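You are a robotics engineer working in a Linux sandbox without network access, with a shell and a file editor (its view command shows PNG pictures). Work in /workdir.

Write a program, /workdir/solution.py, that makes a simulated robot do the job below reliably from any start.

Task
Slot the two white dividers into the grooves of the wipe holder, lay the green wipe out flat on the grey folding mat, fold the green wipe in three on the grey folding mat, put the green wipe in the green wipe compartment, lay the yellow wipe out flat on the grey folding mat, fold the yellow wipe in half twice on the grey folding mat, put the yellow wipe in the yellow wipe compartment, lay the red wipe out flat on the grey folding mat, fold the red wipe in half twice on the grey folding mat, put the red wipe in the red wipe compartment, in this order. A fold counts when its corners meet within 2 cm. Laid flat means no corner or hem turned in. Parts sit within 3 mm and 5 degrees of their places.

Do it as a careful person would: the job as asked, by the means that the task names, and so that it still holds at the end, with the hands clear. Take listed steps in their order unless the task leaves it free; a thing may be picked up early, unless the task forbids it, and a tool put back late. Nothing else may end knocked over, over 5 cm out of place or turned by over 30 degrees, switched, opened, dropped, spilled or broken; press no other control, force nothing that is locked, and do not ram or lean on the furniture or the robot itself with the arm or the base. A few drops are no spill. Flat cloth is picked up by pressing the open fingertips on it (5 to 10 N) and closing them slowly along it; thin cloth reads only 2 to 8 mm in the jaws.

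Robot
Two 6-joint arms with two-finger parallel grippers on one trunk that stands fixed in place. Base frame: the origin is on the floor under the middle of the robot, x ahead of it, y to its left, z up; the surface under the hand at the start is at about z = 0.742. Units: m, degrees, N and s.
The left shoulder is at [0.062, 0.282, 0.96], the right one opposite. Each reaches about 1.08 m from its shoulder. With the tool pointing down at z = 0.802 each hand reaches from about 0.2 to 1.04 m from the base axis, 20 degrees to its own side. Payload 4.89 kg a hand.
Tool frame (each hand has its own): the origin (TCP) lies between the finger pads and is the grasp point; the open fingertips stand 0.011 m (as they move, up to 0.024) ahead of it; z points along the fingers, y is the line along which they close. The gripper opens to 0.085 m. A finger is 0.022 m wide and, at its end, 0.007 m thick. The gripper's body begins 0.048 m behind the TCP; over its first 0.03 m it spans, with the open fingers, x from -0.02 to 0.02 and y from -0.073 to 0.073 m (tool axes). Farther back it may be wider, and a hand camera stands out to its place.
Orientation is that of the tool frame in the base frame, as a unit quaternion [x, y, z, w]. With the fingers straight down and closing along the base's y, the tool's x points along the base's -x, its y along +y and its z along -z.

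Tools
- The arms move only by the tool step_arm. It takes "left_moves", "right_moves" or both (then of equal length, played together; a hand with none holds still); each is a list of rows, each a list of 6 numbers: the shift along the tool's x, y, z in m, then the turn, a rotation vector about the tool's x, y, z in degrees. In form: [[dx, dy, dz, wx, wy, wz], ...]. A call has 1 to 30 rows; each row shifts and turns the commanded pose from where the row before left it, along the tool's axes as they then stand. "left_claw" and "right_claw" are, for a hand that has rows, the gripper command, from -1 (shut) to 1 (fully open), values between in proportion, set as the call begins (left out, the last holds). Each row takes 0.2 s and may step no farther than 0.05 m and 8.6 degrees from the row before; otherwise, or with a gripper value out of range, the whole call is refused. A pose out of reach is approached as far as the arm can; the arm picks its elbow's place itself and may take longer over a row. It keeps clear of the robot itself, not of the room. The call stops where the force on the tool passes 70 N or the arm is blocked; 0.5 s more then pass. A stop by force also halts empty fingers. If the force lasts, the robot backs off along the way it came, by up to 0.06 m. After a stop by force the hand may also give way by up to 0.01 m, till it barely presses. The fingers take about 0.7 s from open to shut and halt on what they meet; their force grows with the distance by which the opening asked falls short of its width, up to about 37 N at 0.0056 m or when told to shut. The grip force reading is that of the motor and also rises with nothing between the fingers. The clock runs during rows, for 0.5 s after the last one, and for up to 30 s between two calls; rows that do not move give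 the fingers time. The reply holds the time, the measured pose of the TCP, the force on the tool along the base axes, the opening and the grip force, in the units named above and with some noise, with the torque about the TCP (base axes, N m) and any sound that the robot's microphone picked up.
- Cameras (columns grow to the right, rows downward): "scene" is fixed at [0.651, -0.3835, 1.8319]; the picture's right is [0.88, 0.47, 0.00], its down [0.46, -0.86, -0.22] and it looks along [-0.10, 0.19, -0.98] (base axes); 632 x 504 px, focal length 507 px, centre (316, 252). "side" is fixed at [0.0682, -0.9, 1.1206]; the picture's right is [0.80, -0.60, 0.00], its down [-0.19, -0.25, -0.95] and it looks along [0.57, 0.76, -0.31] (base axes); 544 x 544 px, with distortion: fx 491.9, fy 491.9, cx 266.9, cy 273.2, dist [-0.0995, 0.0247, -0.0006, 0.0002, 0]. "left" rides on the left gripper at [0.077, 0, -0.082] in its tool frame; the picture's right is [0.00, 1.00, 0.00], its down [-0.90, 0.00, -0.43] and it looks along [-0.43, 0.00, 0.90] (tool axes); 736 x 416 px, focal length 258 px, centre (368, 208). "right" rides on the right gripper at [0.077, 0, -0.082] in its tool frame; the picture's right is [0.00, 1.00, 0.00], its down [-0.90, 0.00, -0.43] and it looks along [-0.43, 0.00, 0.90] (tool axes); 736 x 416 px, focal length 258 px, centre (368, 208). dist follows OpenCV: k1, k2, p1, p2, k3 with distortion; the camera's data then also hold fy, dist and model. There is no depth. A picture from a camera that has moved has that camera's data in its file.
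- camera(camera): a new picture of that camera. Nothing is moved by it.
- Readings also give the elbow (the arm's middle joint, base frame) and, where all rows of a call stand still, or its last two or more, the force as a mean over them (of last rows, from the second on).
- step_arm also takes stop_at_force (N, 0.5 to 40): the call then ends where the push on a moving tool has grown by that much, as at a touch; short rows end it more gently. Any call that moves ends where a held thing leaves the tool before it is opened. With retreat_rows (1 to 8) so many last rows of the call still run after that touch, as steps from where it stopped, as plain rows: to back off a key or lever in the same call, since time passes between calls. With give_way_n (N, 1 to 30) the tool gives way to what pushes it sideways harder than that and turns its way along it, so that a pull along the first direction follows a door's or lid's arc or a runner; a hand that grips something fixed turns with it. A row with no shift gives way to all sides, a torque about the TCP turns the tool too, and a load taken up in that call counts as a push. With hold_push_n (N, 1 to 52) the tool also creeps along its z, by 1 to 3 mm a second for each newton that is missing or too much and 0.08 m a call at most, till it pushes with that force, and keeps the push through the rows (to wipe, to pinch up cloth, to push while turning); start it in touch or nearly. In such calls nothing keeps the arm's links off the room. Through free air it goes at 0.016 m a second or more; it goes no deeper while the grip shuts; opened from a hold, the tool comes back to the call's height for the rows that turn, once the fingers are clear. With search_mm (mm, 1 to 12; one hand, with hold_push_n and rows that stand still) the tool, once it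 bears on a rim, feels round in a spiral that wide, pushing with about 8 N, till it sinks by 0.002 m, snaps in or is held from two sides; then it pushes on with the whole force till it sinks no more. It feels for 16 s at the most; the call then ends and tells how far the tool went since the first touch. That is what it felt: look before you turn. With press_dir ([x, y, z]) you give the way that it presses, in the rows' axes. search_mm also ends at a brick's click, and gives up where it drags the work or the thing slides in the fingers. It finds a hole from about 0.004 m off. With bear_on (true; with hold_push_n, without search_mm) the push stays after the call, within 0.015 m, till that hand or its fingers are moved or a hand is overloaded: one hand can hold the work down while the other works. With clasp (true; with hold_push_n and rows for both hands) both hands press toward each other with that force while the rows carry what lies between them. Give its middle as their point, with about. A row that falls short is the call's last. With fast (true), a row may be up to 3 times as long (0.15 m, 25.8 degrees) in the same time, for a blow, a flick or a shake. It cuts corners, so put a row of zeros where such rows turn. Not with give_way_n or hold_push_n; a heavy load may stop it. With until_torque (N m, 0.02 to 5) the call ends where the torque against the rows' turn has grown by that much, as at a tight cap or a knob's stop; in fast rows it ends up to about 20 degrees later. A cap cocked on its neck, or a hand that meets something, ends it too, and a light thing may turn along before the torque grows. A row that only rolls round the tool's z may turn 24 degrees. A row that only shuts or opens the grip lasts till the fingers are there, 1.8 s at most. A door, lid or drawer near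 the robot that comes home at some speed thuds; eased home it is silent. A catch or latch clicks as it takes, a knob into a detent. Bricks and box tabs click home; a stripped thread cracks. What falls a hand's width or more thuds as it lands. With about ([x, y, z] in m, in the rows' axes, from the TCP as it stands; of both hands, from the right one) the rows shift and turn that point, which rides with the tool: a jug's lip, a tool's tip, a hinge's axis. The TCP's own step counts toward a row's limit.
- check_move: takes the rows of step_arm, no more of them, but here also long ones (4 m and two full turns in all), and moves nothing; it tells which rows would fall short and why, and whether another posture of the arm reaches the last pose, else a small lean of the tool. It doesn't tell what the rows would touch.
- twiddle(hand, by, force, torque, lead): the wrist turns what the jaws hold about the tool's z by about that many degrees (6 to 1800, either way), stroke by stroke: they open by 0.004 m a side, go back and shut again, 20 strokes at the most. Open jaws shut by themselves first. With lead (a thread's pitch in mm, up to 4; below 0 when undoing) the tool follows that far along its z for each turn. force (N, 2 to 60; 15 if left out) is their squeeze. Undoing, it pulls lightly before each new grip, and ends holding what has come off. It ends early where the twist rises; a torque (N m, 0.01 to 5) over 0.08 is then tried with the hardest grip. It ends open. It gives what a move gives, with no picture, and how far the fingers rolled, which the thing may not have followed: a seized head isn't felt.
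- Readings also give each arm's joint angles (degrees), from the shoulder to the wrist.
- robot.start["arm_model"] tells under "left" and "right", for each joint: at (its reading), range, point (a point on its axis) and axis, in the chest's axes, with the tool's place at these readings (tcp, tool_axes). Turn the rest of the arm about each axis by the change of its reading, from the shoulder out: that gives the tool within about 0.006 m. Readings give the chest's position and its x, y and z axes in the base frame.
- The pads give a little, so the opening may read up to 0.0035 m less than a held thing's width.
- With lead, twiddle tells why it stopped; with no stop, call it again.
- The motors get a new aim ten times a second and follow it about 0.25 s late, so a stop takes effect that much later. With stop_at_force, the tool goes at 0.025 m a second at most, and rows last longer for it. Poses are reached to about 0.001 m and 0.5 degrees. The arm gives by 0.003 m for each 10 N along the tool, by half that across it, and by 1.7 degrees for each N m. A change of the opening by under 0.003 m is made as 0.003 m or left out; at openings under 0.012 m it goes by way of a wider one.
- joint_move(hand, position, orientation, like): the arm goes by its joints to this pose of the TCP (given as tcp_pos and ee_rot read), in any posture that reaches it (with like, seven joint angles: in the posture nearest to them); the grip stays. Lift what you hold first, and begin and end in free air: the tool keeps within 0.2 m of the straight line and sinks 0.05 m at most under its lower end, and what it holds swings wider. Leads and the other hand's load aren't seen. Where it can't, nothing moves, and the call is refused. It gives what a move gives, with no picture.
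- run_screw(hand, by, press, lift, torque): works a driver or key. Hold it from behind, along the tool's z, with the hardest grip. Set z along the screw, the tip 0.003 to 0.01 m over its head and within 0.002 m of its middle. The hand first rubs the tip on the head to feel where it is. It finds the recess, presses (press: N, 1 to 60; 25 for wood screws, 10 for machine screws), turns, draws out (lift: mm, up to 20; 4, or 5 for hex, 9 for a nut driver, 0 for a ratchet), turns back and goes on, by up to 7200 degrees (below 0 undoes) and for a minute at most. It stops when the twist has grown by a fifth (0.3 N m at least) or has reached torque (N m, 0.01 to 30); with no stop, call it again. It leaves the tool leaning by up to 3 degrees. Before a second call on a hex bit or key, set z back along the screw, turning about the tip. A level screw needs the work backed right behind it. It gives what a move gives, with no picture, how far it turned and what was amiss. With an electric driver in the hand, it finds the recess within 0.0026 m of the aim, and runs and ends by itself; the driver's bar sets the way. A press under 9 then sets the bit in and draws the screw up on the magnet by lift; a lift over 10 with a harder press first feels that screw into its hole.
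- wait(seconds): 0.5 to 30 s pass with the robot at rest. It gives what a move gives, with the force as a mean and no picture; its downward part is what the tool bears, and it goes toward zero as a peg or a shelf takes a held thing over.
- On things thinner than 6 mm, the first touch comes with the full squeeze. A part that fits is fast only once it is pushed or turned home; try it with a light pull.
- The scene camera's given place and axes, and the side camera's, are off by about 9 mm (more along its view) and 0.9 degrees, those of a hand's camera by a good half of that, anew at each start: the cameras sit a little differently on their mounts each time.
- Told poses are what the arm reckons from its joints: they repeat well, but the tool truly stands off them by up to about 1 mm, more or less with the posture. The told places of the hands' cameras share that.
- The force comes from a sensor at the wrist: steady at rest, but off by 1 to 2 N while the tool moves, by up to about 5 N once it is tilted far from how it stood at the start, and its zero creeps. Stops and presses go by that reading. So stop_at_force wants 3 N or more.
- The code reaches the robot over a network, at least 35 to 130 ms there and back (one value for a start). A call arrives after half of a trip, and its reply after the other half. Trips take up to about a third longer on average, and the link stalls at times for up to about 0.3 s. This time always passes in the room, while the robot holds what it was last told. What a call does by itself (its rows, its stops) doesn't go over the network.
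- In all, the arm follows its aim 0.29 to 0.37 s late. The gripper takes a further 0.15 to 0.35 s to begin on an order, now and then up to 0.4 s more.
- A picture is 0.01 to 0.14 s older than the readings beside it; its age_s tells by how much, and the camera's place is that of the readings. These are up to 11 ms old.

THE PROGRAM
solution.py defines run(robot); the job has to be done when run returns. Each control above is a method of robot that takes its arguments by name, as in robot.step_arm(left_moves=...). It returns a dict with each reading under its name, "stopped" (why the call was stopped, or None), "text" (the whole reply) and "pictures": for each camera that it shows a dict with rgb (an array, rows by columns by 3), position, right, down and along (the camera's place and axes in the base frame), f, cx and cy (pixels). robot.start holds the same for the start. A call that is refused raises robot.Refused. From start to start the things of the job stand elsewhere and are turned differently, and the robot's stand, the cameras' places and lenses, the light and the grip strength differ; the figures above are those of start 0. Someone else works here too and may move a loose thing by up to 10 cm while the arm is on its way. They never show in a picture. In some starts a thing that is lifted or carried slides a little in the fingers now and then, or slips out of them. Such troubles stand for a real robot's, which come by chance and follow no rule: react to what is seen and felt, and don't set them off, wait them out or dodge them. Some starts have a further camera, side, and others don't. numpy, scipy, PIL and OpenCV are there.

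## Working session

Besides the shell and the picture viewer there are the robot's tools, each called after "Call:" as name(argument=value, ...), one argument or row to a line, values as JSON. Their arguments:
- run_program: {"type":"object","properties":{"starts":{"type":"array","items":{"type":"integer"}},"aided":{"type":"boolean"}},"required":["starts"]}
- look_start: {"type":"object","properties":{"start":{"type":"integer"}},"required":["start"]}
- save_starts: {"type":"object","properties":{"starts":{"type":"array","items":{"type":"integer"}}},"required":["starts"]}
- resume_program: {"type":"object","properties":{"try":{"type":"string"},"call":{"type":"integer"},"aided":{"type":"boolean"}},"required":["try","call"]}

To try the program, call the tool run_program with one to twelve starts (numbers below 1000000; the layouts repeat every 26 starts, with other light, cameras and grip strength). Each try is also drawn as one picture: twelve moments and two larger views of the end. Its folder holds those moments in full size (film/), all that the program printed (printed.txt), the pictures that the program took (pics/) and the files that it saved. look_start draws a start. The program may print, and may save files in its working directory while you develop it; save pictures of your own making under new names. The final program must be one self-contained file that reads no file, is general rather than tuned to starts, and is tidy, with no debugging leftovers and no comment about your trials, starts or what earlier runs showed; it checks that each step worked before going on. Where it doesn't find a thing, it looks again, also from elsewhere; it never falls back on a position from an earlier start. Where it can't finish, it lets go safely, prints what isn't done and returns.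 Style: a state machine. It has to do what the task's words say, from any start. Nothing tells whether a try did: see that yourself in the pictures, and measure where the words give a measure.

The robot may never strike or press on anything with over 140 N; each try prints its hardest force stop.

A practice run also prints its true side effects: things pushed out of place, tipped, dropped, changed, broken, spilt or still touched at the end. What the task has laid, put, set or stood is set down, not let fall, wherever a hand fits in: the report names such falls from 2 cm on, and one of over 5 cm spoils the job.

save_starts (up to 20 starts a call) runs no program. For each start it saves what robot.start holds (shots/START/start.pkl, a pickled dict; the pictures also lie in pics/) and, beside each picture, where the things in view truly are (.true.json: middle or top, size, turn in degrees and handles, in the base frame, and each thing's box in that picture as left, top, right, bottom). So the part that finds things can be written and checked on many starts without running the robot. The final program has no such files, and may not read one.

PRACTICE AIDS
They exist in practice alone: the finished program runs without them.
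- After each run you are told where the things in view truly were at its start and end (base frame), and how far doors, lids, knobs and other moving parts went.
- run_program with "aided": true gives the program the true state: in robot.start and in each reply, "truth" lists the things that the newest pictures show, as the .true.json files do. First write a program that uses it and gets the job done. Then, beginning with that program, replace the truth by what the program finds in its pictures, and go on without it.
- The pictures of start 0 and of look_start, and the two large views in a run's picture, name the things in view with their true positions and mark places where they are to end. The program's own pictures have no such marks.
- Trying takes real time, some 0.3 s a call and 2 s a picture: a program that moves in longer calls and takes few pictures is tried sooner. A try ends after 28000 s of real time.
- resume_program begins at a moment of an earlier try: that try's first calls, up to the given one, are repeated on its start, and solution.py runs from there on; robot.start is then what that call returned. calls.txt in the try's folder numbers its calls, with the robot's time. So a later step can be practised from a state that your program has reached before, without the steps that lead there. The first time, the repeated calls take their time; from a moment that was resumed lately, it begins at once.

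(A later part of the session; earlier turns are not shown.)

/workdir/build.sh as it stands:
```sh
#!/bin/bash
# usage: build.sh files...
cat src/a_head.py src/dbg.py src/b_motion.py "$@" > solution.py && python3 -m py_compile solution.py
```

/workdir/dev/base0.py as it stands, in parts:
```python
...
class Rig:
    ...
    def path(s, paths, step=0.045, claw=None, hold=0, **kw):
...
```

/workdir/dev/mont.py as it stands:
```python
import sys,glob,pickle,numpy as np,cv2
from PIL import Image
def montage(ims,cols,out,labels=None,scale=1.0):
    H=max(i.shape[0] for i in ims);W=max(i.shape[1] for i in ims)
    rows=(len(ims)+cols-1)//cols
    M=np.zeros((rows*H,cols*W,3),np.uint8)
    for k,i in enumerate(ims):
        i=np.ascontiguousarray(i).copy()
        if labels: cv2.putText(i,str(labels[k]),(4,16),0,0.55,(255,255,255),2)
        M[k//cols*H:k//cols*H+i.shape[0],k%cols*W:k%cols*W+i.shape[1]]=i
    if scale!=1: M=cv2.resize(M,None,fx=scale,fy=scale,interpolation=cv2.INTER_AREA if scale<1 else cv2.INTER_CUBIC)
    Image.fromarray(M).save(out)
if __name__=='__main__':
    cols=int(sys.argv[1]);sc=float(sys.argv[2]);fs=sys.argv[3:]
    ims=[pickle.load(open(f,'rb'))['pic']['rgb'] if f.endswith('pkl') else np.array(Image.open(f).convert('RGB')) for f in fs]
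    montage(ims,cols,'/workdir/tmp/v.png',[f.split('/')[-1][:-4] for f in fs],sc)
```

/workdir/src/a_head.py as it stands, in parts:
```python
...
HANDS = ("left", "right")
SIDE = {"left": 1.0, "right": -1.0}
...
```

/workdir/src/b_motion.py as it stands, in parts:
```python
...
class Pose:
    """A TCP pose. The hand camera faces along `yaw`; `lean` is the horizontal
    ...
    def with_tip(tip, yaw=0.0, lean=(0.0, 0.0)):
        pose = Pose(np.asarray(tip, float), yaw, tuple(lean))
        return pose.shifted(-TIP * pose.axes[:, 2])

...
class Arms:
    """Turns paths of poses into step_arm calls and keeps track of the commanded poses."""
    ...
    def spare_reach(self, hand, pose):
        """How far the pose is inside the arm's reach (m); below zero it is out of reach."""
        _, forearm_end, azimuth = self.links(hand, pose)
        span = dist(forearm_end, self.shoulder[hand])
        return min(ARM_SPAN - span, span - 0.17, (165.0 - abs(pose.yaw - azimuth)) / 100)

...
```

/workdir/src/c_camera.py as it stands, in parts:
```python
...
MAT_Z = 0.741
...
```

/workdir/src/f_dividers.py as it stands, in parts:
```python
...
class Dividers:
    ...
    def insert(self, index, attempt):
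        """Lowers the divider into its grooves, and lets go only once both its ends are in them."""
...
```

```bash
cd /workdir; for f in lab0 lab1 lab2 e30 e31 e32 e33 xv restore; do echo "## $f"; cat dev/$f.py; done
```

```text
## lab0
def st(cell, colour, tag):
    for t in cell.arms.reading.get('truth') or []:
        if t['name'].endswith('wipe'): TRUTH[t['name']] = t
    dbg_fold(cell, colour, tag)
def turn(cell, cloth, colour, grips, targets, lean, sweep):
    arms = cell.arms; opening = 0.021
    ways = {h: unit(targets[h] - grip.edge) for h, grip in grips.items()}
    cloth.carry({h: cloth.flap_path(grip, targets[h], lean) for h, grip in grips.items()}, step=0.025)
    st(cell, colour, 'held')
    if lean:
        arms.move({h: arms.aim[h].raised(opening / 2 * np.sin(np.radians(lean))) for h in grips}, opening=opening, rest=1)
        st(cell, colour, 'opened')
        arms.move({h: [arms.aim[h].shifted(at(ahead * ways[h], up)) for ahead, up in ((0.025, 0.012), (0.035, 0.06))] for h in grips}, step=0.015)
    else:
        arms.move({h: arms.aim[h] for h in grips}, opening=opening, rest=1)
        st(cell, colour, 'opened')
        paths = {}
        for h, g in grips.items():
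            level = arms.aim[h].raised(MAT_Z + 2 * g.layers * PLY + sweep - arms.aim[h].tip[2])
            paths[h] = [level, level.shifted(at(0.05 * ways[h], 0)), level.shifted(at(0.05 * ways[h], 0.04))]
        arms.move(paths, step=0.012)
    st(cell, colour, 'released')
    return ways
def iron(cell, colour, places, ways, yaws, layers):
    arms = cell.arms
    def pose(h, back, z): return arms.within_reach(h, Pose.with_tip(at(places[h] - back * ways[h], MAT_Z + layers * PLY + z), yaws[h]))
    arms.move({h: [pose(h, 0.04, 0.045), pose(h, 0.036, 0.016)] for h in places}, opening=0.0, step=0.02)
    arms.move({h: [pose(h, 0.02, 0.010), pose(h, 0.006, 0.002)] for h in places}, step=0.008, rest=1)
    st(cell, colour, 'ironing')
    arms.move({h: pose(h, 0.006, 0.05) for h in places}, step=0.025)
    st(cell, colour, 'ironed')
## lab1
PINCH_PUSH = 7.0
def pinch_pose(edge, inward, yaw, opening, bite, drop, ground=MAT_Z):
    gap = max(opening, 0.006)
    slope = min(0.35, drop / (gap + FINGER))
    height = ground + slope * (gap / 2 + FINGER)
    pose = Pose.with_tip(at(edge + (bite - gap / 2) * inward, height), yaw, np.degrees(np.arcsin(slope)) * inward)
    return pose.shifted(tip_shortfall(opening) * pose.axes[:, 2])
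def watch2(robot, cell, colour, hand, grip, bite, drop, stages, unload, push=7.0):
    arms = cell.arms; crop = (slice(150, 300), slice(288, 448))
    f = lambda o: pinch_pose(grip.edge, grip.inward, grip.yaw, o, bite, drop)
    o = bite + 0.005; pose = f(o)
    cell.travel({hand: pose.raised(0.045), OTHER[hand]: cell.parked(OTHER[hand])}, opening=o)
    arms.move({hand: pose.raised(0.005)}, step=0.022)
    arms.grip([hand], None, rest=2, hold_push_n=push)
    out = []
    for opening in stages:
        lift = arms.aim[hand].pos[2] - pose.pos[2]
        out.append('%.1f/T%.2f' % (1000 * lift, np.array(arms.reading[hand + '_torque'])[:2] @ perp(grip.inward)))
        pose = f(opening)
        arms.move({hand: pose.raised(lift)}, opening=opening, rest=1, hold_push_n=push)
    snap(robot, hand, crop)
    log('PINCH stage', arms.opening(hand), out)
    st(cell, colour, 'gathered')
    if unload: arms.move({hand: arms.aim[hand].raised(unload)})
    arms.grip([hand], 0.0); snap(robot, hand, crop)
    log('PINCH', arms.opening(hand))
def drape2(robot, cell, cloth, colour, grip, end=0.045, aside=0.0):
    arms = cell.arms
    place = Frame(cell.holder.place(LABELS[colour]), cell.holder.turn)
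    here = arms.aim['right'].tip; yaw = grip.yaw
    turn = wrap(place.turn - heading(-grip.inward))
    def pose(x, z): return Pose.with_tip(at(place.place((x, aside)), z), yaw + turn)
    cloth.carry({'right': [Pose.with_tip(at(here[:2] - 0.03 * grip.inward, MAT_Z + 0.08), yaw), Pose.with_tip(at(here[:2] - 0.06 * grip.inward, RIM_Z + 0.16), yaw), pose(-0.13, RIM_Z + 0.16)]}, step=0.035, ease=3)
    dbg_hang(cloth, 'right', 'high %.4f' % arms.opening('right'))
    cloth.carry({'right': [pose(-0.13, RIM_Z + 0.08), pose(-0.06, RIM_Z + 0.07), pose(0.01, RIM_Z + 0.03), pose(end, FLOOR_Z + 0.010)]}, step=0.022, ease=2)
    dbg_hang(cloth, 'right', 'laid')
    return place
def finish_look(robot, cell, colour, place):
    st(cell, colour, 'stowed')
    cell.travel({'right': cell.viewpoint('right', place.origin, 0.30)}); snap(robot, 'right', (slice(80, 260), slice(272, 464)))
## lab2

@dataclass(frozen=True)
class Ridge:
    point: np.ndarray       # where the outer end of the fingertips is set down
    inward: np.ndarray
    yaw: float
    lean: float = 0.0       # the fingers point inward
    ground: float = MAT_Z
    def pose(self, opening):
        a = np.radians(self.lean)
        pose = Pose.with_tip(at(self.point + 0.011 * np.cos(a) * self.inward, self.ground + 0.011 * abs(np.sin(a))), self.yaw, self.lean * self.inward)
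        return pose.shifted(tip_shortfall(opening) * pose.axes[:, 2])
def ridge_pinch(robot, cell, grips, widest=0.046, push=7.0, stages=(0.035, 0.024, 0.013), shot=None):
    arms = cell.arms
    poses = {h: g.pose(widest) for h, g in grips.items()}
    cell.travel({h: cell.parked(h) for h in HANDS} | {h: p.raised(0.045) for h, p in poses.items()}, opening=widest)
    arms.move({h: p.raised(0.004) for h, p in poses.items()}, step=0.022)
    arms.grip(grips, None, rest=2, hold_push_n=push)
    for o in stages:
        lift = {h: arms.aim[h].pos[2] - poses[h].pos[2] for h in grips}
        poses = {h: g.pose(o) for h, g in grips.items()}
        arms.move({h: poses[h].raised(lift[h]) for h in grips}, opening=o, hold_push_n=push)
    if shot: snap(robot, shot, (slice(150, 320), slice(283, 453)))
    arms.move({h: arms.aim[h].raised(0.002) for h in grips})
    arms.grip(grips, 0.0)
    log('PINCH', [(h[0], arms.opening(h)) for h in grips], {h[0]: round(1000 * v, 1) for h, v in lift.items()})
def drape(cell, cloth, grips, way, shift, hang=0.121, lean=0.0, low=0.006, base=0.0):
    """shift: where the tips end, from where they are"""
    arms = cell.arms
    here = {h: arms.aim[h] for h in grips}
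    def poses(*places):
        return {h: [Pose.with_tip(at(p.tip[:2] + s, p.tip[2] - 0.002 + base + z), p.yaw, np.asarray(p.lean) - l * way) for s, z, l in places] for h, p in here.items()}
    start = shift - (hang + 0.05) * way
    cloth.carry(poses((0 * way, hang + 0.025, 0), (start, hang + 0.025, 0)), step=0.03, ease=3)
    dbg_hang(cloth, 'right', 'high')
    cloth.carry(poses((start + 0.01 * way, hang + 0.003, 0), (start + 0.05 * way, hang - 0.018, 0), (shift - 0.045 * way, 0.03, 0.6 * lean), (shift, low, lean)), step=0.018, ease=2)
def close_up(robot, cell, colour, tag, place, half=0.19, height=0.40):
    v = cell.look_at('left', place, height); corners(cell, colour, tag)
    s = Sheet(wipe_shape(v, colour, cell.holder, cell.mat.origin)[0])
    log('OUT', (1000 * cell.mat.local(s.in_frame(cell.mat))).round().astype(int).tolist())
    NSNAP[0] += 1
    im = TopView(v, s.middle, half, cell=half / 160).rgb
    save_img('snap%02d' % NSNAP[0], np.ascontiguousarray(np.rot90(np.clip(1.3 * im, 0, 255).astype(np.uint8).transpose(1, 0, 2), 2)))
    return s
def scoop_pose(nose, inward, depth, opening, lean, ground=MAT_Z, clear=0.0005):
    """The lower pad's edge is `depth` inside the nose."""
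    a = np.radians(lean); gap = max(opening, 0.004)
    across = at(np.cos(a) * inward, np.sin(a))
    tip = at(nose + depth * inward, ground + clear + FINGER * np.sin(a)) + gap / 2 * across
    pose = Pose.with_tip(tip, wrap(heading(inward) - 90, 360), lean * inward)
    return pose.shifted(tip_shortfall(opening) * pose.axes[:, 2])
def scoop(robot, cell, hand, nose, inward, depth=0.010, lean=35, shots=True):
    arms = cell.arms; crop = (slice(150, 320), slice(283, 453)); o = 0.028
    p = scoop_pose(nose, inward, -0.008, o, lean)
    cell.travel({hand: p.raised(0.05), OTHER[hand]: cell.parked(OTHER[hand])}, opening=o)
    arms.move({hand: p}, step=0.02)
    if shots: snap(robot, hand, crop)
    arms.move({hand: scoop_pose(nose, inward, depth, o, lean)}, step=0.006)
    if shots: snap(robot, hand, crop)
    for o in (0.018, 0.0):
        arms.move({hand: scoop_pose(nose, inward, depth, o, lean)}, opening=o, rest=2)
    if shots: snap(robot, hand, crop)
    log('PINCH', arms.opening(hand), arms.force(hand))
def end_pinch(robot, cell, hand, edge, inward, bite, drop, push, shots=True):
    arms = cell.arms; crop = (slice(150, 320), slice(283, 453))
    f = lambda o: pinch_pose(edge, inward, wrap(heading(inward) - 90), o, bite, drop)
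    o = bite + 0.006; pose = f(o)
    cell.travel({hand: pose.raised(0.045), OTHER[hand]: cell.parked(OTHER[hand])}, opening=o)
    arms.move({hand: pose.raised(0.005)}, step=0.022)
    arms.grip([hand], None, rest=3, hold_push_n=push)
    out = []
    if shots: snap(robot, hand, crop)
    for opening in (bite - 0.004, 0.022, 0.014):
        lift = arms.aim[hand].pos[2] - pose.pos[2]
        out.append('%.1f/T%.2f' % (1000 * (arms.measured(hand).pos[2] - pose.pos[2]), np.array(arms.reading[hand + '_torque'])[:2] @ perp(inward)))
        pose = f(opening)
        arms.move({hand: pose.raised(lift)}, opening=opening, rest=1, hold_push_n=push)
    if shots: snap(robot, hand, crop)
    arms.move({hand: arms.measured(hand).raised(0.001)})
    arms.grip([hand], 0.0)
    log('PINCH', arms.opening(hand), out)
def tow(robot, cell, cloth, colour):
    arms = cell.arms; place = Frame(cell.holder.place(LABELS['green']), cell.holder.turn); here = arms.aim['right']
    off = place.local(here.tip[:2]); log('PINCH from', off)
    def pose(y, z): return Pose.with_tip(at(place.place((P.get('towx', 0.0), y)), z), place.turn)
    cloth.carry({'right': [Pose.with_tip(at(here.tip[:2], MAT_Z + 0.04), here.yaw), pose(0.19, RIM_Z + 0.055)]}, step=0.025, ease=2)
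    st(cell, colour, 'lifted'); snap(robot, 'right', (slice(150, 320), slice(283, 453)))
    cloth.carry({'right': [pose(0.0, RIM_Z + 0.05), pose(-0.06, RIM_Z + 0.01), pose(-0.105, FLOOR_Z + 0.008)]}, step=0.025, ease=2)
    st(cell, colour, 'laid')
    arms.grip(['right'], 0.04)
    h = arms.aim['right']; level = h.raised(FLOOR_Z + 0.0065 - tip_shortfall(0.04) - h.tip[2]); way = place.direction((0, -1))
    arms.move({'right': [level, level.shifted(at(0.028 * way, 0)), level.shifted(at(0.028 * way, 0.07))]}, step=0.014)
    st(cell, colour, 'stowed')
    v = cell.look_at('right', place.origin, 0.34); NSNAP[0] += 1
    im = TopView(v, place.origin, 0.18, z=FLOOR_Z, cell=0.18 / 160).rgb
    save_img('snap%02d' % NSNAP[0], np.ascontiguousarray(np.rot90(np.clip(im, 0, 255).astype(np.uint8).transpose(1, 0, 2), 2))[75:245])
## e30
def run(robot):
    cell = restore(robot, '025_start22'); arms = cell.arms; cloth = Cloth(cell); colour = P['colour'] = 'red'; mat = cell.mat
    v = variant()
    s = see(cell, colour, 'flat'); nr, fr, fl, nl = s.in_frame(mat)
    near, far = (nr + nl) / 2, (fr + fl) / 2; ahead = unit(far - near); way = perp(ahead)
    grips = {'left': Ridge(far - 0.026 * ahead, ahead, heading(ahead)), 'right': Ridge(near + 0.004 * ahead, ahead, heading(ahead))}
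    ridge_pinch(robot, cell, grips)
    st(cell, colour, 'pinched')
    drape(cell, cloth, grips, way, mat.place((0, 0.045)) - s.middle, lean=45, low=0.008)
    st(cell, colour, 'laid')
    arms.move({h: arms.aim[h].raised(0.005) for h in grips}, opening=0.016, rest=1)
    arms.move({h: [arms.aim[h].shifted(at(a * way, u)) for a, u in ((0.025, 0.012), (0.035, 0.06))] for h in grips}, step=0.015)
    st(cell, colour, 'released')
    s = close_up(robot, cell, colour, 'half', mat.origin); nr, fr, fl, nl = s.in_frame(mat)
    right, left = (nr + fr) / 2, (nl + fl) / 2; leftward = unit(left - right); way = -perp(leftward)
    grips = {'left': Ridge(left - 0.005 * leftward, -leftward, heading(-leftward), 25), 'right': Ridge(right + 0.001 * leftward, leftward, heading(leftward), 25)}
    ridge_pinch(robot, cell, grips)
    st(cell, colour, 'pinched')
    drape(cell, cloth, grips, way, mat.place((0.05, 0.0)) - s.middle, lean=0, low=0.004)
    st(cell, colour, 'laid')
    arms.grip(grips, 0.018, rest=1)
    arms.move({h: arms.aim[h].shifted(-0.06 * arms.aim[h].axes[:, 2]) for h in grips}, step=0.015)
    s = close_up(robot, cell, colour, 'quarter', mat.origin, 0.11, 0.28)
run = guarded(run)
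## e31
def run(robot):
    cell = restore(robot, '025_start22'); arms = cell.arms; cloth = Cloth(cell); colour = P['colour'] = 'red'; mat = cell.mat
    v = variant(); crop = (slice(150, 320), slice(283, 453))
    s = see(cell, colour, 'half'); nr, fr, fl, nl = s.in_frame(mat)
    right, left = (nr + fr) / 2, (nl + fl) / 2; leftward = unit(left - right); way = -perp(leftward)
    inl, drag = [(0.002, 0.010), (-0.001, 0.013)][v]
    grips = {'left': Ridge(left - inl * leftward, -leftward, heading(-leftward), 25), 'right': Ridge(right + 0.003 * leftward, leftward, heading(leftward), 25)}
    p = replace(grips['right'], point=right + 0.008 * leftward).pose(0.046)
    cell.travel({'left': cell.parked('left'), 'right': p.raised(0.04)}, opening=0.046)
    arms.move({'right': p.raised(0.004)}, step=0.022)
    arms.grip(['right'], None, rest=3, hold_push_n=3)
    arms.move({'right': arms.aim['right'].shifted(at(drag * leftward, 0))}, step=0.005, hold_push_n=3)
    arms.move({'right': arms.aim['right'].raised(0.03)}, step=0.02); st(cell, colour, 'dragged'); snap(robot, 'right', crop)
    ridge_pinch(robot, cell, grips, shot='right')
    snap(robot, 'left', crop)
    st(cell, colour, 'pinched')
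    arms.move({h: arms.aim[h].raised(0.03) for h in grips}, step=0.02); snap(robot, 'right', crop)
    arms.move({h: arms.aim[h].raised(-0.0) for h in grips}, step=0.02)
    for h in grips: arms.aim[h] = arms.aim[h]
    drape(cell, cloth, grips, way, mat.place((0.05, 0.0)) - s.middle, lean=0, low=0.004, base=-0.03)
    st(cell, colour, 'laid')
    arms.grip(grips, 0.018, rest=1)
    arms.move({h: arms.aim[h].shifted(-0.06 * arms.aim[h].axes[:, 2]) for h in grips}, step=0.015)
    s = close_up(robot, cell, colour, 'quarter', mat.origin, 0.11, 0.28)
run = guarded(run)
## e32
def run(robot):
    cell = restore(robot, '025_start22'); arms = cell.arms; cloth = Cloth(cell); colour = P['colour'] = 'red'; mat = cell.mat
    v = variant(); crop = (slice(150, 320), slice(283, 453))
    view = cell.look_at('right', mat.place((0.06, 0.0)), 0.26); corners(cell, colour, 'start')
    s = Sheet(wipe_shape(view, colour, cell.holder, mat.origin)[0]); nr, fr, fl, nl = s.in_frame(mat)
    log('OUT', (1000 * mat.local(s.in_frame(mat))).round().astype(int).tolist())
    inward = perp(unit(fl - fr)); nose = (fl + fr) / 2
    scoop(robot, cell, 'right', nose, inward)
    st(cell, colour, 'pinched')
    here = arms.aim['right']; place = Frame(cell.holder.place(LABELS[colour]), cell.holder.turn)
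    yaw = here.yaw + wrap(place.turn - heading(-inward))
    def pose(x, z): return Pose.with_tip(at(place.place((x, 0)), z), yaw)
    cloth.carry({'right': [Pose.with_tip(at(here.tip[:2] + 0.02 * inward, MAT_Z + 0.06), here.yaw, 15 * inward), Pose.with_tip(at(here.tip[:2] + 0.07 * inward, RIM_Z + 0.16), here.yaw), pose(-0.13, RIM_Z + 0.16)]}, step=0.035, ease=3)
    dbg_hang(cloth, 'right', 'high %.4f' % arms.opening('right'))
    cloth.carry({'right': [pose(-0.13, RIM_Z + 0.09), pose(-0.06, RIM_Z + 0.08), pose(0.01, RIM_Z + 0.035), pose(0.056, FLOOR_Z + 0.008)]}, step=0.022, ease=2)
    dbg_hang(cloth, 'right', 'laid'); st(cell, colour, 'laid')
    arms.grip(['right'], 0.02, rest=1)
    arms.move({'right': arms.aim['right'].raised(0.08)}, step=0.02)
    st(cell, colour, 'stowed')
    cell.travel({'right': cell.viewpoint('right', place.origin, 0.30)}); snap(robot, 'right', (slice(85, 255), slice(283, 453)))
run = guarded(run)
## e33
def run(robot):
    cell = restore(robot, '025_start22'); arms = cell.arms; cloth = Cloth(cell); colour = P['colour'] = 'red'; mat = cell.mat
    v = variant()
    s = see(cell, colour, 'flat'); nr, fr, fl, nl = s.in_frame(mat); c = 0.277 / 16
    ends = {'left': (nl, unit(fl - nl)), 'right': (nr, unit(fr - nr))}
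    grips = {h: Ridge(p + 5 * c * w - SIDE[h] * 0.004 * perp(w), -SIDE[h] * perp(w), heading(-SIDE[h] * perp(w))) for h, (p, w) in ends.items()}
    ridge_pinch(robot, cell, grips)
    st(cell, colour, 'pinched')
    way = unit(fl + fr - nl - nr); here = dict(arms.aim)
    def poses(*places): return {h: [Pose.with_tip(at(p.tip[:2] + x * way, MAT_Z + z), p.yaw, -l * way) for x, z, l in places] for h, p in here.items()}
    cloth.carry(poses((0.03, 0.045, 0), (0.075, 0.088, 0), (0.10, 0.086, 10), (0.135, 0.045, 30), (9 * c, 0.009, 45)), step=0.018, ease=2)
    st(cell, colour, 'laid')
    arms.move({h: arms.aim[h].raised(0.005) for h in grips}, opening=0.016, rest=1)
    arms.move({h: [arms.aim[h].shifted(at(a * way, u)) for a, u in ((0.025, 0.012), (0.035, 0.06))] for h in grips}, step=0.015)
    s = close_up(robot, cell, colour, 'third', mat.place((0.07, 0)), 0.16); nr, fr, fl, nl = s.in_frame(mat)
    end_pinch(robot, cell, 'right', (nr + fr) / 2, perp(unit(fr - nr)), 0.037, 0.002, 15)
    st(cell, colour, 'pinched')
    tow(robot, cell, cloth, colour)
run = guarded(run)
## xv


def variant():
    """atomic counter"""
    for k in range(100):
        try:
            os.mkdir(f'/workdir/tmp/var/{k}'); return k
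        except FileExistsError: pass
def corners(cell, colour, tag):
    t = TRUTH.get(colour + ' wipe'); dbg_fold(cell, colour, tag + ' top %.0f' % (1000 * (t['top_z'] - MAT_Z)))
def see(cell, colour, tag, height=0.45, hand='left'):
    v = cell.look_at(hand, cell.mat.origin, height); corners(cell, colour, tag)
    s = Sheet(wipe_shape(v, colour, cell.holder, cell.mat.origin)[0])
    log('OUT', (1000 * cell.mat.local(s.in_frame(cell.mat))).round().astype(int).tolist())
    return s
## restore


def restore(robot, run_dir):
    import glob
    k = int(run_dir.split('start')[1]) % 26
    if 'arm_model' not in robot.start:
        s0 = pickle.load(open(f'/workdir/shots/{k}/start.pkl', 'rb'))
        robot.start['arm_model'] = s0['arm_model']
        robot.start.setdefault('chest position', s0['chest position'])
    cell = Cell(robot)
    for f in sorted(glob.glob(f'/workdir/runs/{run_dir}/look*.pkl')):
        d = pickle.load(open(f, 'rb'))
        if d['mat'] is None: continue
        cell.errors[d['name']], cell.gains[d['name']] = d['error'], d['gains']
        cell.mat, cell.holder = Frame(*d['mat']), Frame(*d['holder'])
    return cell
```

```bash
cd /workdir; for f in full one plan folds trace pick; do echo "## $f"; cat dev/$f.py; done; cat dev/lastn.sh; grep -n "HALF\|LABELS\|_Z =\|SEATED" src/d_survey.py src/f_dividers.py | head -20; cat tmp/reach.py; python3 - <<'E'
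import json,glob
t=json.load(open(glob.glob('shots/0/pics/*scene*.true.json')[0]))
for x in (t if isinstance(t,list) else t.get('things',t)):
    if 'wipe' in x['name']: print(x)
E
```

```text
## full
P['redo'] = False; LIMITS[State.INSPECT_WIPE] = (18, State.INSPECT_WIPE)
_next = Job.next_thing
def _nt(self):
    P['colour'] = self.colours[0] if self.colours else None
    return _next(self)
Job.next_thing = _nt
run = guarded(run)
## one

class OneJob(Job):
    def next_thing(self):
        self.slots = []
        P['colour'] = self.colours[0] if self.colours else None
        return Job.next_thing(self)
def run(robot):
    k = start_number()
    P['redo'] = False; LIMITS[State.INSPECT_WIPE] = (14, State.INSPECT_WIPE)
    job = OneJob(robot)
    job.colours, extra = PLAN[k]
    P.update(extra)
    job.run()
run = guarded(run)
## plan
PLAN = {14: (['green'], {}), 18: (['green'], {}), 20: (['green'], {}), 21: (['green'], {'long': True}), 23: (['yellow'], {}), 24: (['red'], {})}
## folds
"""fold / stow lines: python3 dev/folds.py RUN colourletter starts..."""
import sys,re
run,c=sys.argv[1:3]
for k in sys.argv[3:]:
    print('==',k); col=None; st=None; last=None
    for l in open(f'runs/{run}_start{k}/log.txt'):
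        l=re.sub(r'^\[ *\d+\] +','',l.rstrip())
        m=re.search(r"STATE (\w+) \['(.)",l)
        if m:
            st,col=m.groups()
            if col in c and st=='FOLD' and last and 'look0' in last: print(last); last=None
            continue
        if col is None or col not in c: continue
        l=re.sub(r'\.0\b|\.(?=[ \]])','',l); l=re.sub(r' +',' ',l).replace("'",'').replace(', ',',').replace('[ ','[').replace('TRUE ','')
        if l.startswith('look0'): last=l
        elif re.match(r'(turned |look[12] |STOWED|SIZE|BEYOND|FAILED|HANG|CREASE )',l) or (st in('STOW','FOLD') and re.match('PINCH|lean' if st=='FOLD' else 'PINCH|pinched',l)):
            print(' '+l, end='\n' if not re.match('PINCH|lean|BEYOND|CREASE|look[12]',l) else '')
## trace
"""compact state trace: python3 dev/trace.py RUN starts..."""
import sys,re
run=sys.argv[1]
ab={'DRAW_OUT':'D','SPREAD':'S','STROKE':'k','FOLD':'F','STOW':'W','TAKE_DIVIDER':'t','SLOT_DIVIDER':'s','CHECK_SLOT':'c'}
for k in sys.argv[2:]:
    out='';col=None
    for l in open(f'runs/{run}_start{k}/log.txt'):
        m=re.search(r"STATE (\w+) \[(.*)\]",l)
        if m:
            if m.group(2)!=col and m.group(1)=='INSPECT_WIPE': col=m.group(2); out+=' |'+col[1]+': '
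            out+=ab.get(m.group(1),'')
        if 'FAILED' in l: out+='!'
        if 'passed its limit' in l: out+='#'
        if 'Traceback' in l: out+=' EXC'
        if ' END ' in l: out+=l[l.index(' END'):].rstrip()
    print(k,out)
## pick
"""top views of the looks that precede TRUE lines matching a pattern: python3 dev/pick.py RUN 'look2 g' half cols scale starts..."""
import sys,re,glob
sys.path.insert(0,'/workdir/dev')
from load import *
run,pat,half,cols,scale=sys.argv[1],sys.argv[2],float(sys.argv[3]),int(sys.argv[4]),float(sys.argv[5])
ims=[]; nmax=int(os.environ.get('N',99))
for k in sys.argv[6:]:
    n=0
    for l in open(f'runs/{run}_start{k}/log.txt'):
        m=re.search(r' look (\d+) (\w+)',l)
        if m: f=f'runs/{run}_start{k}/look{int(m.group(1)):03d}_{m.group(2)}.pkl'
        m=re.search(r'TRUE ('+pat+')',l)
        if m and n<nmax:
            n+=1
            d=pickle.load(open(f,'rb')); p=d['pic']; p['rgb']=p['rgb'].astype(np.float32)*d['gains'].astype(np.float32); v=View(d['name'],p,d['error'])
            c={'g':'green','y':'yellow','r':'red'}[re.search(r'TRUE \S+ (.)',l).group(1)]; t=d['truth'][c+' wipe']
            top=TopView(v,np.array(t['centre'][:2]),half,cell=0.001/scale)
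            im=np.clip(top.rgb*float(os.environ.get('G',1.3)),0,255).astype(np.uint8)[...,::-1].copy()
            if not os.environ.get('NOMARK'):
                for q in t['own_corners']:
                    u=top.to_pixels(v.on_plane(v.project(np.array(q)),MAT_Z)); cv2.circle(im,(int(u[0]),int(u[1])),2,(255,0,255),-1)
            im=np.ascontiguousarray(np.rot90(im.transpose(1,0,2),2))
            cv2.putText(im,f'{k} {m.group(1)} #{f[-13:-9].strip("k_")}',(3,12),0,0.4,(255,255,255),1); ims.append(im)
while len(ims)%cols: ims.append(np.zeros_like(ims[0]))
cv2.imwrite('tmp/v.png',np.vstack([np.hstack(ims[i:i+cols]) for i in range(0,len(ims),cols)]))
#!/bin/bash
# usage: lastn.sh N pattern cols
date +%T; S=""
for R in $(ls -d runs/* | tail -$1); do echo "-- $R"; grep -E "$2|Trace|Error|stopped" $R/log.txt | sed -E 's/^\[ *[0-9]+\] +//; s/TRUE //; s/\([0-9.]+s, real [0-9.]+\) //; s/0\.0/.0/g' | cut -c1-150; S="$S $(ls $R/snap* 2>/dev/null)"; done
python3 dev/snaps.py ${3:-4} ${4:-1} $S 2>/dev/null
src/d_survey.py:5:FLOOR_Z = 0.7445
src/d_survey.py:6:RIM_Z = 0.780
src/d_survey.py:7:LABELS = {"red": (-0.091, -0.086), "yellow": (-0.091, 0.086), "green": (0.071, 0.0)}
src/d_survey.py:8:LABEL_HALF = (0.030, 0.055)
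src/d_survey.py:9:COMPARTMENT_HALF = {"red": (0.084, 0.084), "yellow": (0.084, 0.084), "green": (0.064, 0.170)}
src/d_survey.py:11:HOLDER_HALF = (0.159, 0.174)
src/d_survey.py:12:MAT_HALF = (0.170, 0.185)
src/d_survey.py:64:    for colour in LABELS:
src/d_survey.py:68:            fits = np.allclose(sorted(size), 2 * np.array(LABEL_HALF) / top.cell, rtol=0.2)
src/d_survey.py:73:    model, found = np.array([LABELS[c] for c in seen]), np.array(list(seen.values()))
src/d_survey.py:91:        beyond = (np.abs(Frame(np.zeros(2), turn).local(offsets)) - MAT_HALF).max(axis=-1)
src/d_survey.py:136:HOLDER_MARKS = Marks(LABELS.values(), LABEL_HALF, FLOOR_Z, 0.008, lambda rgb: rgb.min(axis=2), 25)
src/d_survey.py:137:MAT_MARKS = Marks([(0.0, 0.0)], MAT_HALF, MAT_Z, 0.015, lambda rgb: rgb[..., 0] - rgb[..., 2], 15)
src/f_dividers.py:6:SEATED_TOP = 0.800
src/f_dividers.py:27:    hidden = [np.all(np.abs(tray.local(p)) < np.add(HOLDER_HALF, 0.003), axis=-1) for p in (ground, rim)]
src/f_dividers.py:130:        seated = Pose.with_tip(at(slot.place(AIMS[attempt % len(AIMS)]), SEATED_TOP - GRIP_DEPTH), slot.turn)
src/f_dividers.py:142:        found = trace_sides(self.look_down_on(slot, SEATED_TOP), slot, SEATED_TOP)
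src/f_dividers.py:148:            top = Pose.with_tip(at(slot.place((along, FINGER / 2)), SEATED_TOP), slot.turn)
src/f_dividers.py:154:        return np.abs(np.subtract(heights, SEATED_TOP)).max() < 0.003
import sys
sys.path.insert(0,'/workdir/dev')
from load import *
class R: start=pickle.load(open('/workdir/shots/0/start.pkl','rb'))
arms=Arms(R)
mats=[(.49,.04),(.49,-.01),(.54,-.10),(.64,.04),(.64,-.10),(.69,-.10)]
for far in HANDS:
  for way in (1,-1):
    for lean in (0,30,45):
      out=[]
      for m in mats:
        r=[]
        for h,dx in ((far,0.125),(OTHER[far],-0.125)):
            p=Pose.with_tip((m[0]+dx,m[1]+way*0.04,MAT_Z+0.008),0.0,(0,-way*lean))
            r.append(int(1000*arms.spare_reach(h,p)))
        out.append(tuple(r))
      print(far,way,lean,out)
print('green far edge')
for lean in (0,20,35,45):
    print(lean,[int(1000*arms.spare_reach('left',Pose.with_tip((m[0]+0.155,m[1]-0.368+0.11,FLOOR_Z+0.008),0.0,(lean,0)))) for m in mats], [int(1000*arms.spare_reach('left',Pose.with_tip((m[0]+0.155,m[1]-0.368+0.11,FLOOR_Z+0.008),-90.0,(0,-lean)))) for m in mats])
print('red two hands')
for lean in (25,):
    print(lean,[int(1000*arms.spare_reach('left',Pose.with_tip((m[0]+0.035-0.091+0.06,m[1]-0.368-0.086+0.06,FLOOR_Z+0.008),-90.0,(0,-lean)))) for m in mats],[int(1000*arms.spare_reach('right',Pose.with_tip((m[0]+0.035-0.091+0.06,m[1]-0.368-0.086-0.06,FLOOR_Z+0.008),90.0,(0,lean)))) for m in mats])
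{'name': 'green wipe', 'centre': [0.797, 0.071, 0.754], 'corners': [[0.725, -0.031, 0.75], [0.813, -0.041, 0.753], [0.857, 0.116, 0.751], [0.758, 0.168, 0.753]], 'top_z': 0.793, 'own_corners': [[0.825, 0.111, 0.741], [0.758, 0.168, 0.753], [0.774, -0.025, 0.741], [0.88, 0.017, 0.743]], 'lies_open': 0.29, 'box': [422, 168, 505, 259]}
{'name': 'green wipe compartment', 'top': [0.644, -0.373, 0.744], 'size': [0.34, 0.128], 'yaw': -90.0}
{'name': 'yellow wipe', 'centre': [0.503, 0.321, 0.756], 'corners': [[0.423, 0.423, 0.753], [0.456, 0.262, 0.745], [0.549, 0.222, 0.754], [0.563, 0.42, 0.754]], 'top_z': 0.801, 'own_corners': [[0.481, 0.269, 0.741], [0.549, 0.222, 0.754], [0.501, 0.393, 0.744], [0.45, 0.409, 0.741]], 'lies_open': 0.35, 'box': [368, 19, 442, 108]}
{'name': 'yellow wipe compartment', 'top': [0.482, -0.287, 0.744], 'size': [0.168, 0.168], 'yaw': -90.0}
{'name': 'red wipe', 'centre': [0.726, 0.407, 0.757], 'corners': [[0.671, 0.46, 0.766], [0.633, 0.367, 0.76], [0.833, 0.349, 0.744], [0.765, 0.482, 0.743]], 'top_z': 0.799, 'own_corners': [[0.687, 0.435, 0.741], [0.633, 0.367, 0.76], [0.809, 0.396, 0.741], [0.765, 0.482, 0.743]], 'lies_open': 0.26, 'box': [460, 44, 540, 118]}
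{'name': 'red wipe compartment', 'top': [0.482, -0.459, 0.744], 'size': [0.168, 0.168], 'yaw': -90.0}
```

```bash
cd /workdir; cat dev/load.py; cat > tmp/reach2.py <<'E'
import sys
sys.path.insert(0,'/workdir/dev')
from load import *
class R: start=pickle.load(open('/workdir/shots/0/start.pkl','rb'))
arms=Arms(R)
mats=[(.49,.04),(.54,-.10),(.59,-.01),(.59,-.10),(.64,.04),(.64,-.10),(.69,-.10)]
f=lambda h,tip,yaw,lean:int(1000*arms.spare_reach(h,Pose.with_tip(tip,yaw,lean)))
print('green end')
for lean in (0,10,20,30,45):
    print(lean,[tuple(f(h,(m[0]+0.115,m[1]+0.012+SIDE[h]*0.123,MAT_Z+0.008),-90*SIDE[h],(-lean,0)) for h in HANDS) for m in mats])
print('scoop')
for x in (0.06,0.02):
  for lean in (25,35):
    print(x,lean,[f('right',(m[0]+x,m[1],MAT_Z+0.008),90,(-lean,0)) for m in mats])
print('tow', [(f('right',(m[0]+0.106,m[1]-0.368-0.135,MAT_Z+0.008),0,(0,0)),f('right',(m[0]+0.106,m[1]-0.368-0.135,MAT_Z+0.09),0,(0,0))) for m in mats])
print('fold1 high', [(f('left',(m[0]+0.125,m[1]-0.126,MAT_Z+0.146),0,(0,0)),f('right',(m[0]-0.125,m[1]-0.126,MAT_Z+0.146),0,(0,0))) for m in mats])
print('stow', [(f('right',(m[0]-0.056+0.056,m[1]-0.454,MAT_Z+0.01),90,(0,0)),f('right',(m[0]-0.056-0.13,m[1]-0.28,MAT_Z+0.2),90,(0,0))) for m in mats])
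E
./build.sh src/[c-k]_*.py; python3 tmp/reach2.py; grep -h survey runs/071_start*/log.txt | grep -v STATE| cut -c1-170
```

```text
import sys,pickle,glob,json,os
sys.path.insert(0,'/workdir/dev')
from mont import montage
for f in ['a_head','dbg']+[os.path.basename(p)[:-3] for p in sorted(glob.glob('/workdir/src/[b-z]_*.py'))]:
    exec(compile(open(f'/workdir/src/{f}.py').read(),f,'exec'))
def log(*a): print(*a)
def start_truth(i):
    T={}
    for c in ('scene','left','right'):
        for t in json.load(open(f'/workdir/shots/{i}/pics/000_{c}.true.json'))['things']: T.setdefault(t['name'],t)
    return T
green end
0 [(315, 275), (213, 292), (212, 211), (170, 244), (184, 143), (126, 196), (82, 147)]
10 [(280, 233), (171, 245), (167, 165), (127, 196), (137, 98), (83, 148), (37, 99)]
20 [(233, 189), (127, 196), (120, 119), (83, 148), (89, 53), (38, 99), (-7, 51)]
30 [(186, 145), (83, 149), (74, 72), (38, 100), (42, 7), (-6, 51), (-52, 2)]
45 [(120, 81), (20, 81), (8, 6), (-25, 32), (-25, -57), (-71, -16), (-117, -65)]
scoop
0.06 25 [154, 184, 97, 138, 28, 92, 46]
0.06 35 [114, 140, 55, 94, -13, 47, 0]
0.02 25 [186, 220, 132, 175, 63, 129, 83]
0.02 35 [147, 177, 90, 131, 21, 84, 38]
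tow [(254, 272), (309, 294), (280, 265), (261, 246), (235, 221), (212, 199), (163, 151)]
fold1 high [(144, 214), (13, 171), (38, 253), (-20, 211), (30, 318), (-56, 253), (-93, 296)]
stow [(144, 131), (214, 127), (248, 176), (263, 160), (298, 228), (313, 198), (278, 238)]
[   17] survey Frame(origin=array([ 0.6739, -0.3234]), turn=np.float64(-0.03765865437053435)) Frame(origin=array([0.6391, 0.0441]), turn=np.float64(-0.0944946796276633)) 
[   18] survey Frame(origin=array([ 0.6222, -0.4729]), turn=np.float64(-0.057638123583752005)) Frame(origin=array([ 0.5876, -0.1049]), turn=np.float64(-0.0515051977223792
[   15] survey Frame(origin=array([ 0.7222, -0.4724]), turn=np.float64(-0.09499262904714549)) Frame(origin=array([ 0.6878, -0.106 ]), turn=np.float64(-0.08763384810148978
[   15] survey Frame(origin=array([ 0.5723, -0.4237]), turn=np.float64(-0.08708034873430581)) Frame(origin=array([ 0.5389, -0.0552]), turn=np.float64(-0.18746602597670278
[   18] survey Frame(origin=array([ 0.6731, -0.473 ]), turn=np.float64(0.07450738759912888)) Frame(origin=array([ 0.6377, -0.104 ]), turn=np.float64(0.09370301196397128))
[   18] survey Frame(origin=array([ 0.6724, -0.3742]), turn=np.float64(0.10235277891885244)) Frame(origin=array([ 0.6365, -0.0057]), turn=np.float64(0.10425458375849062))
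```

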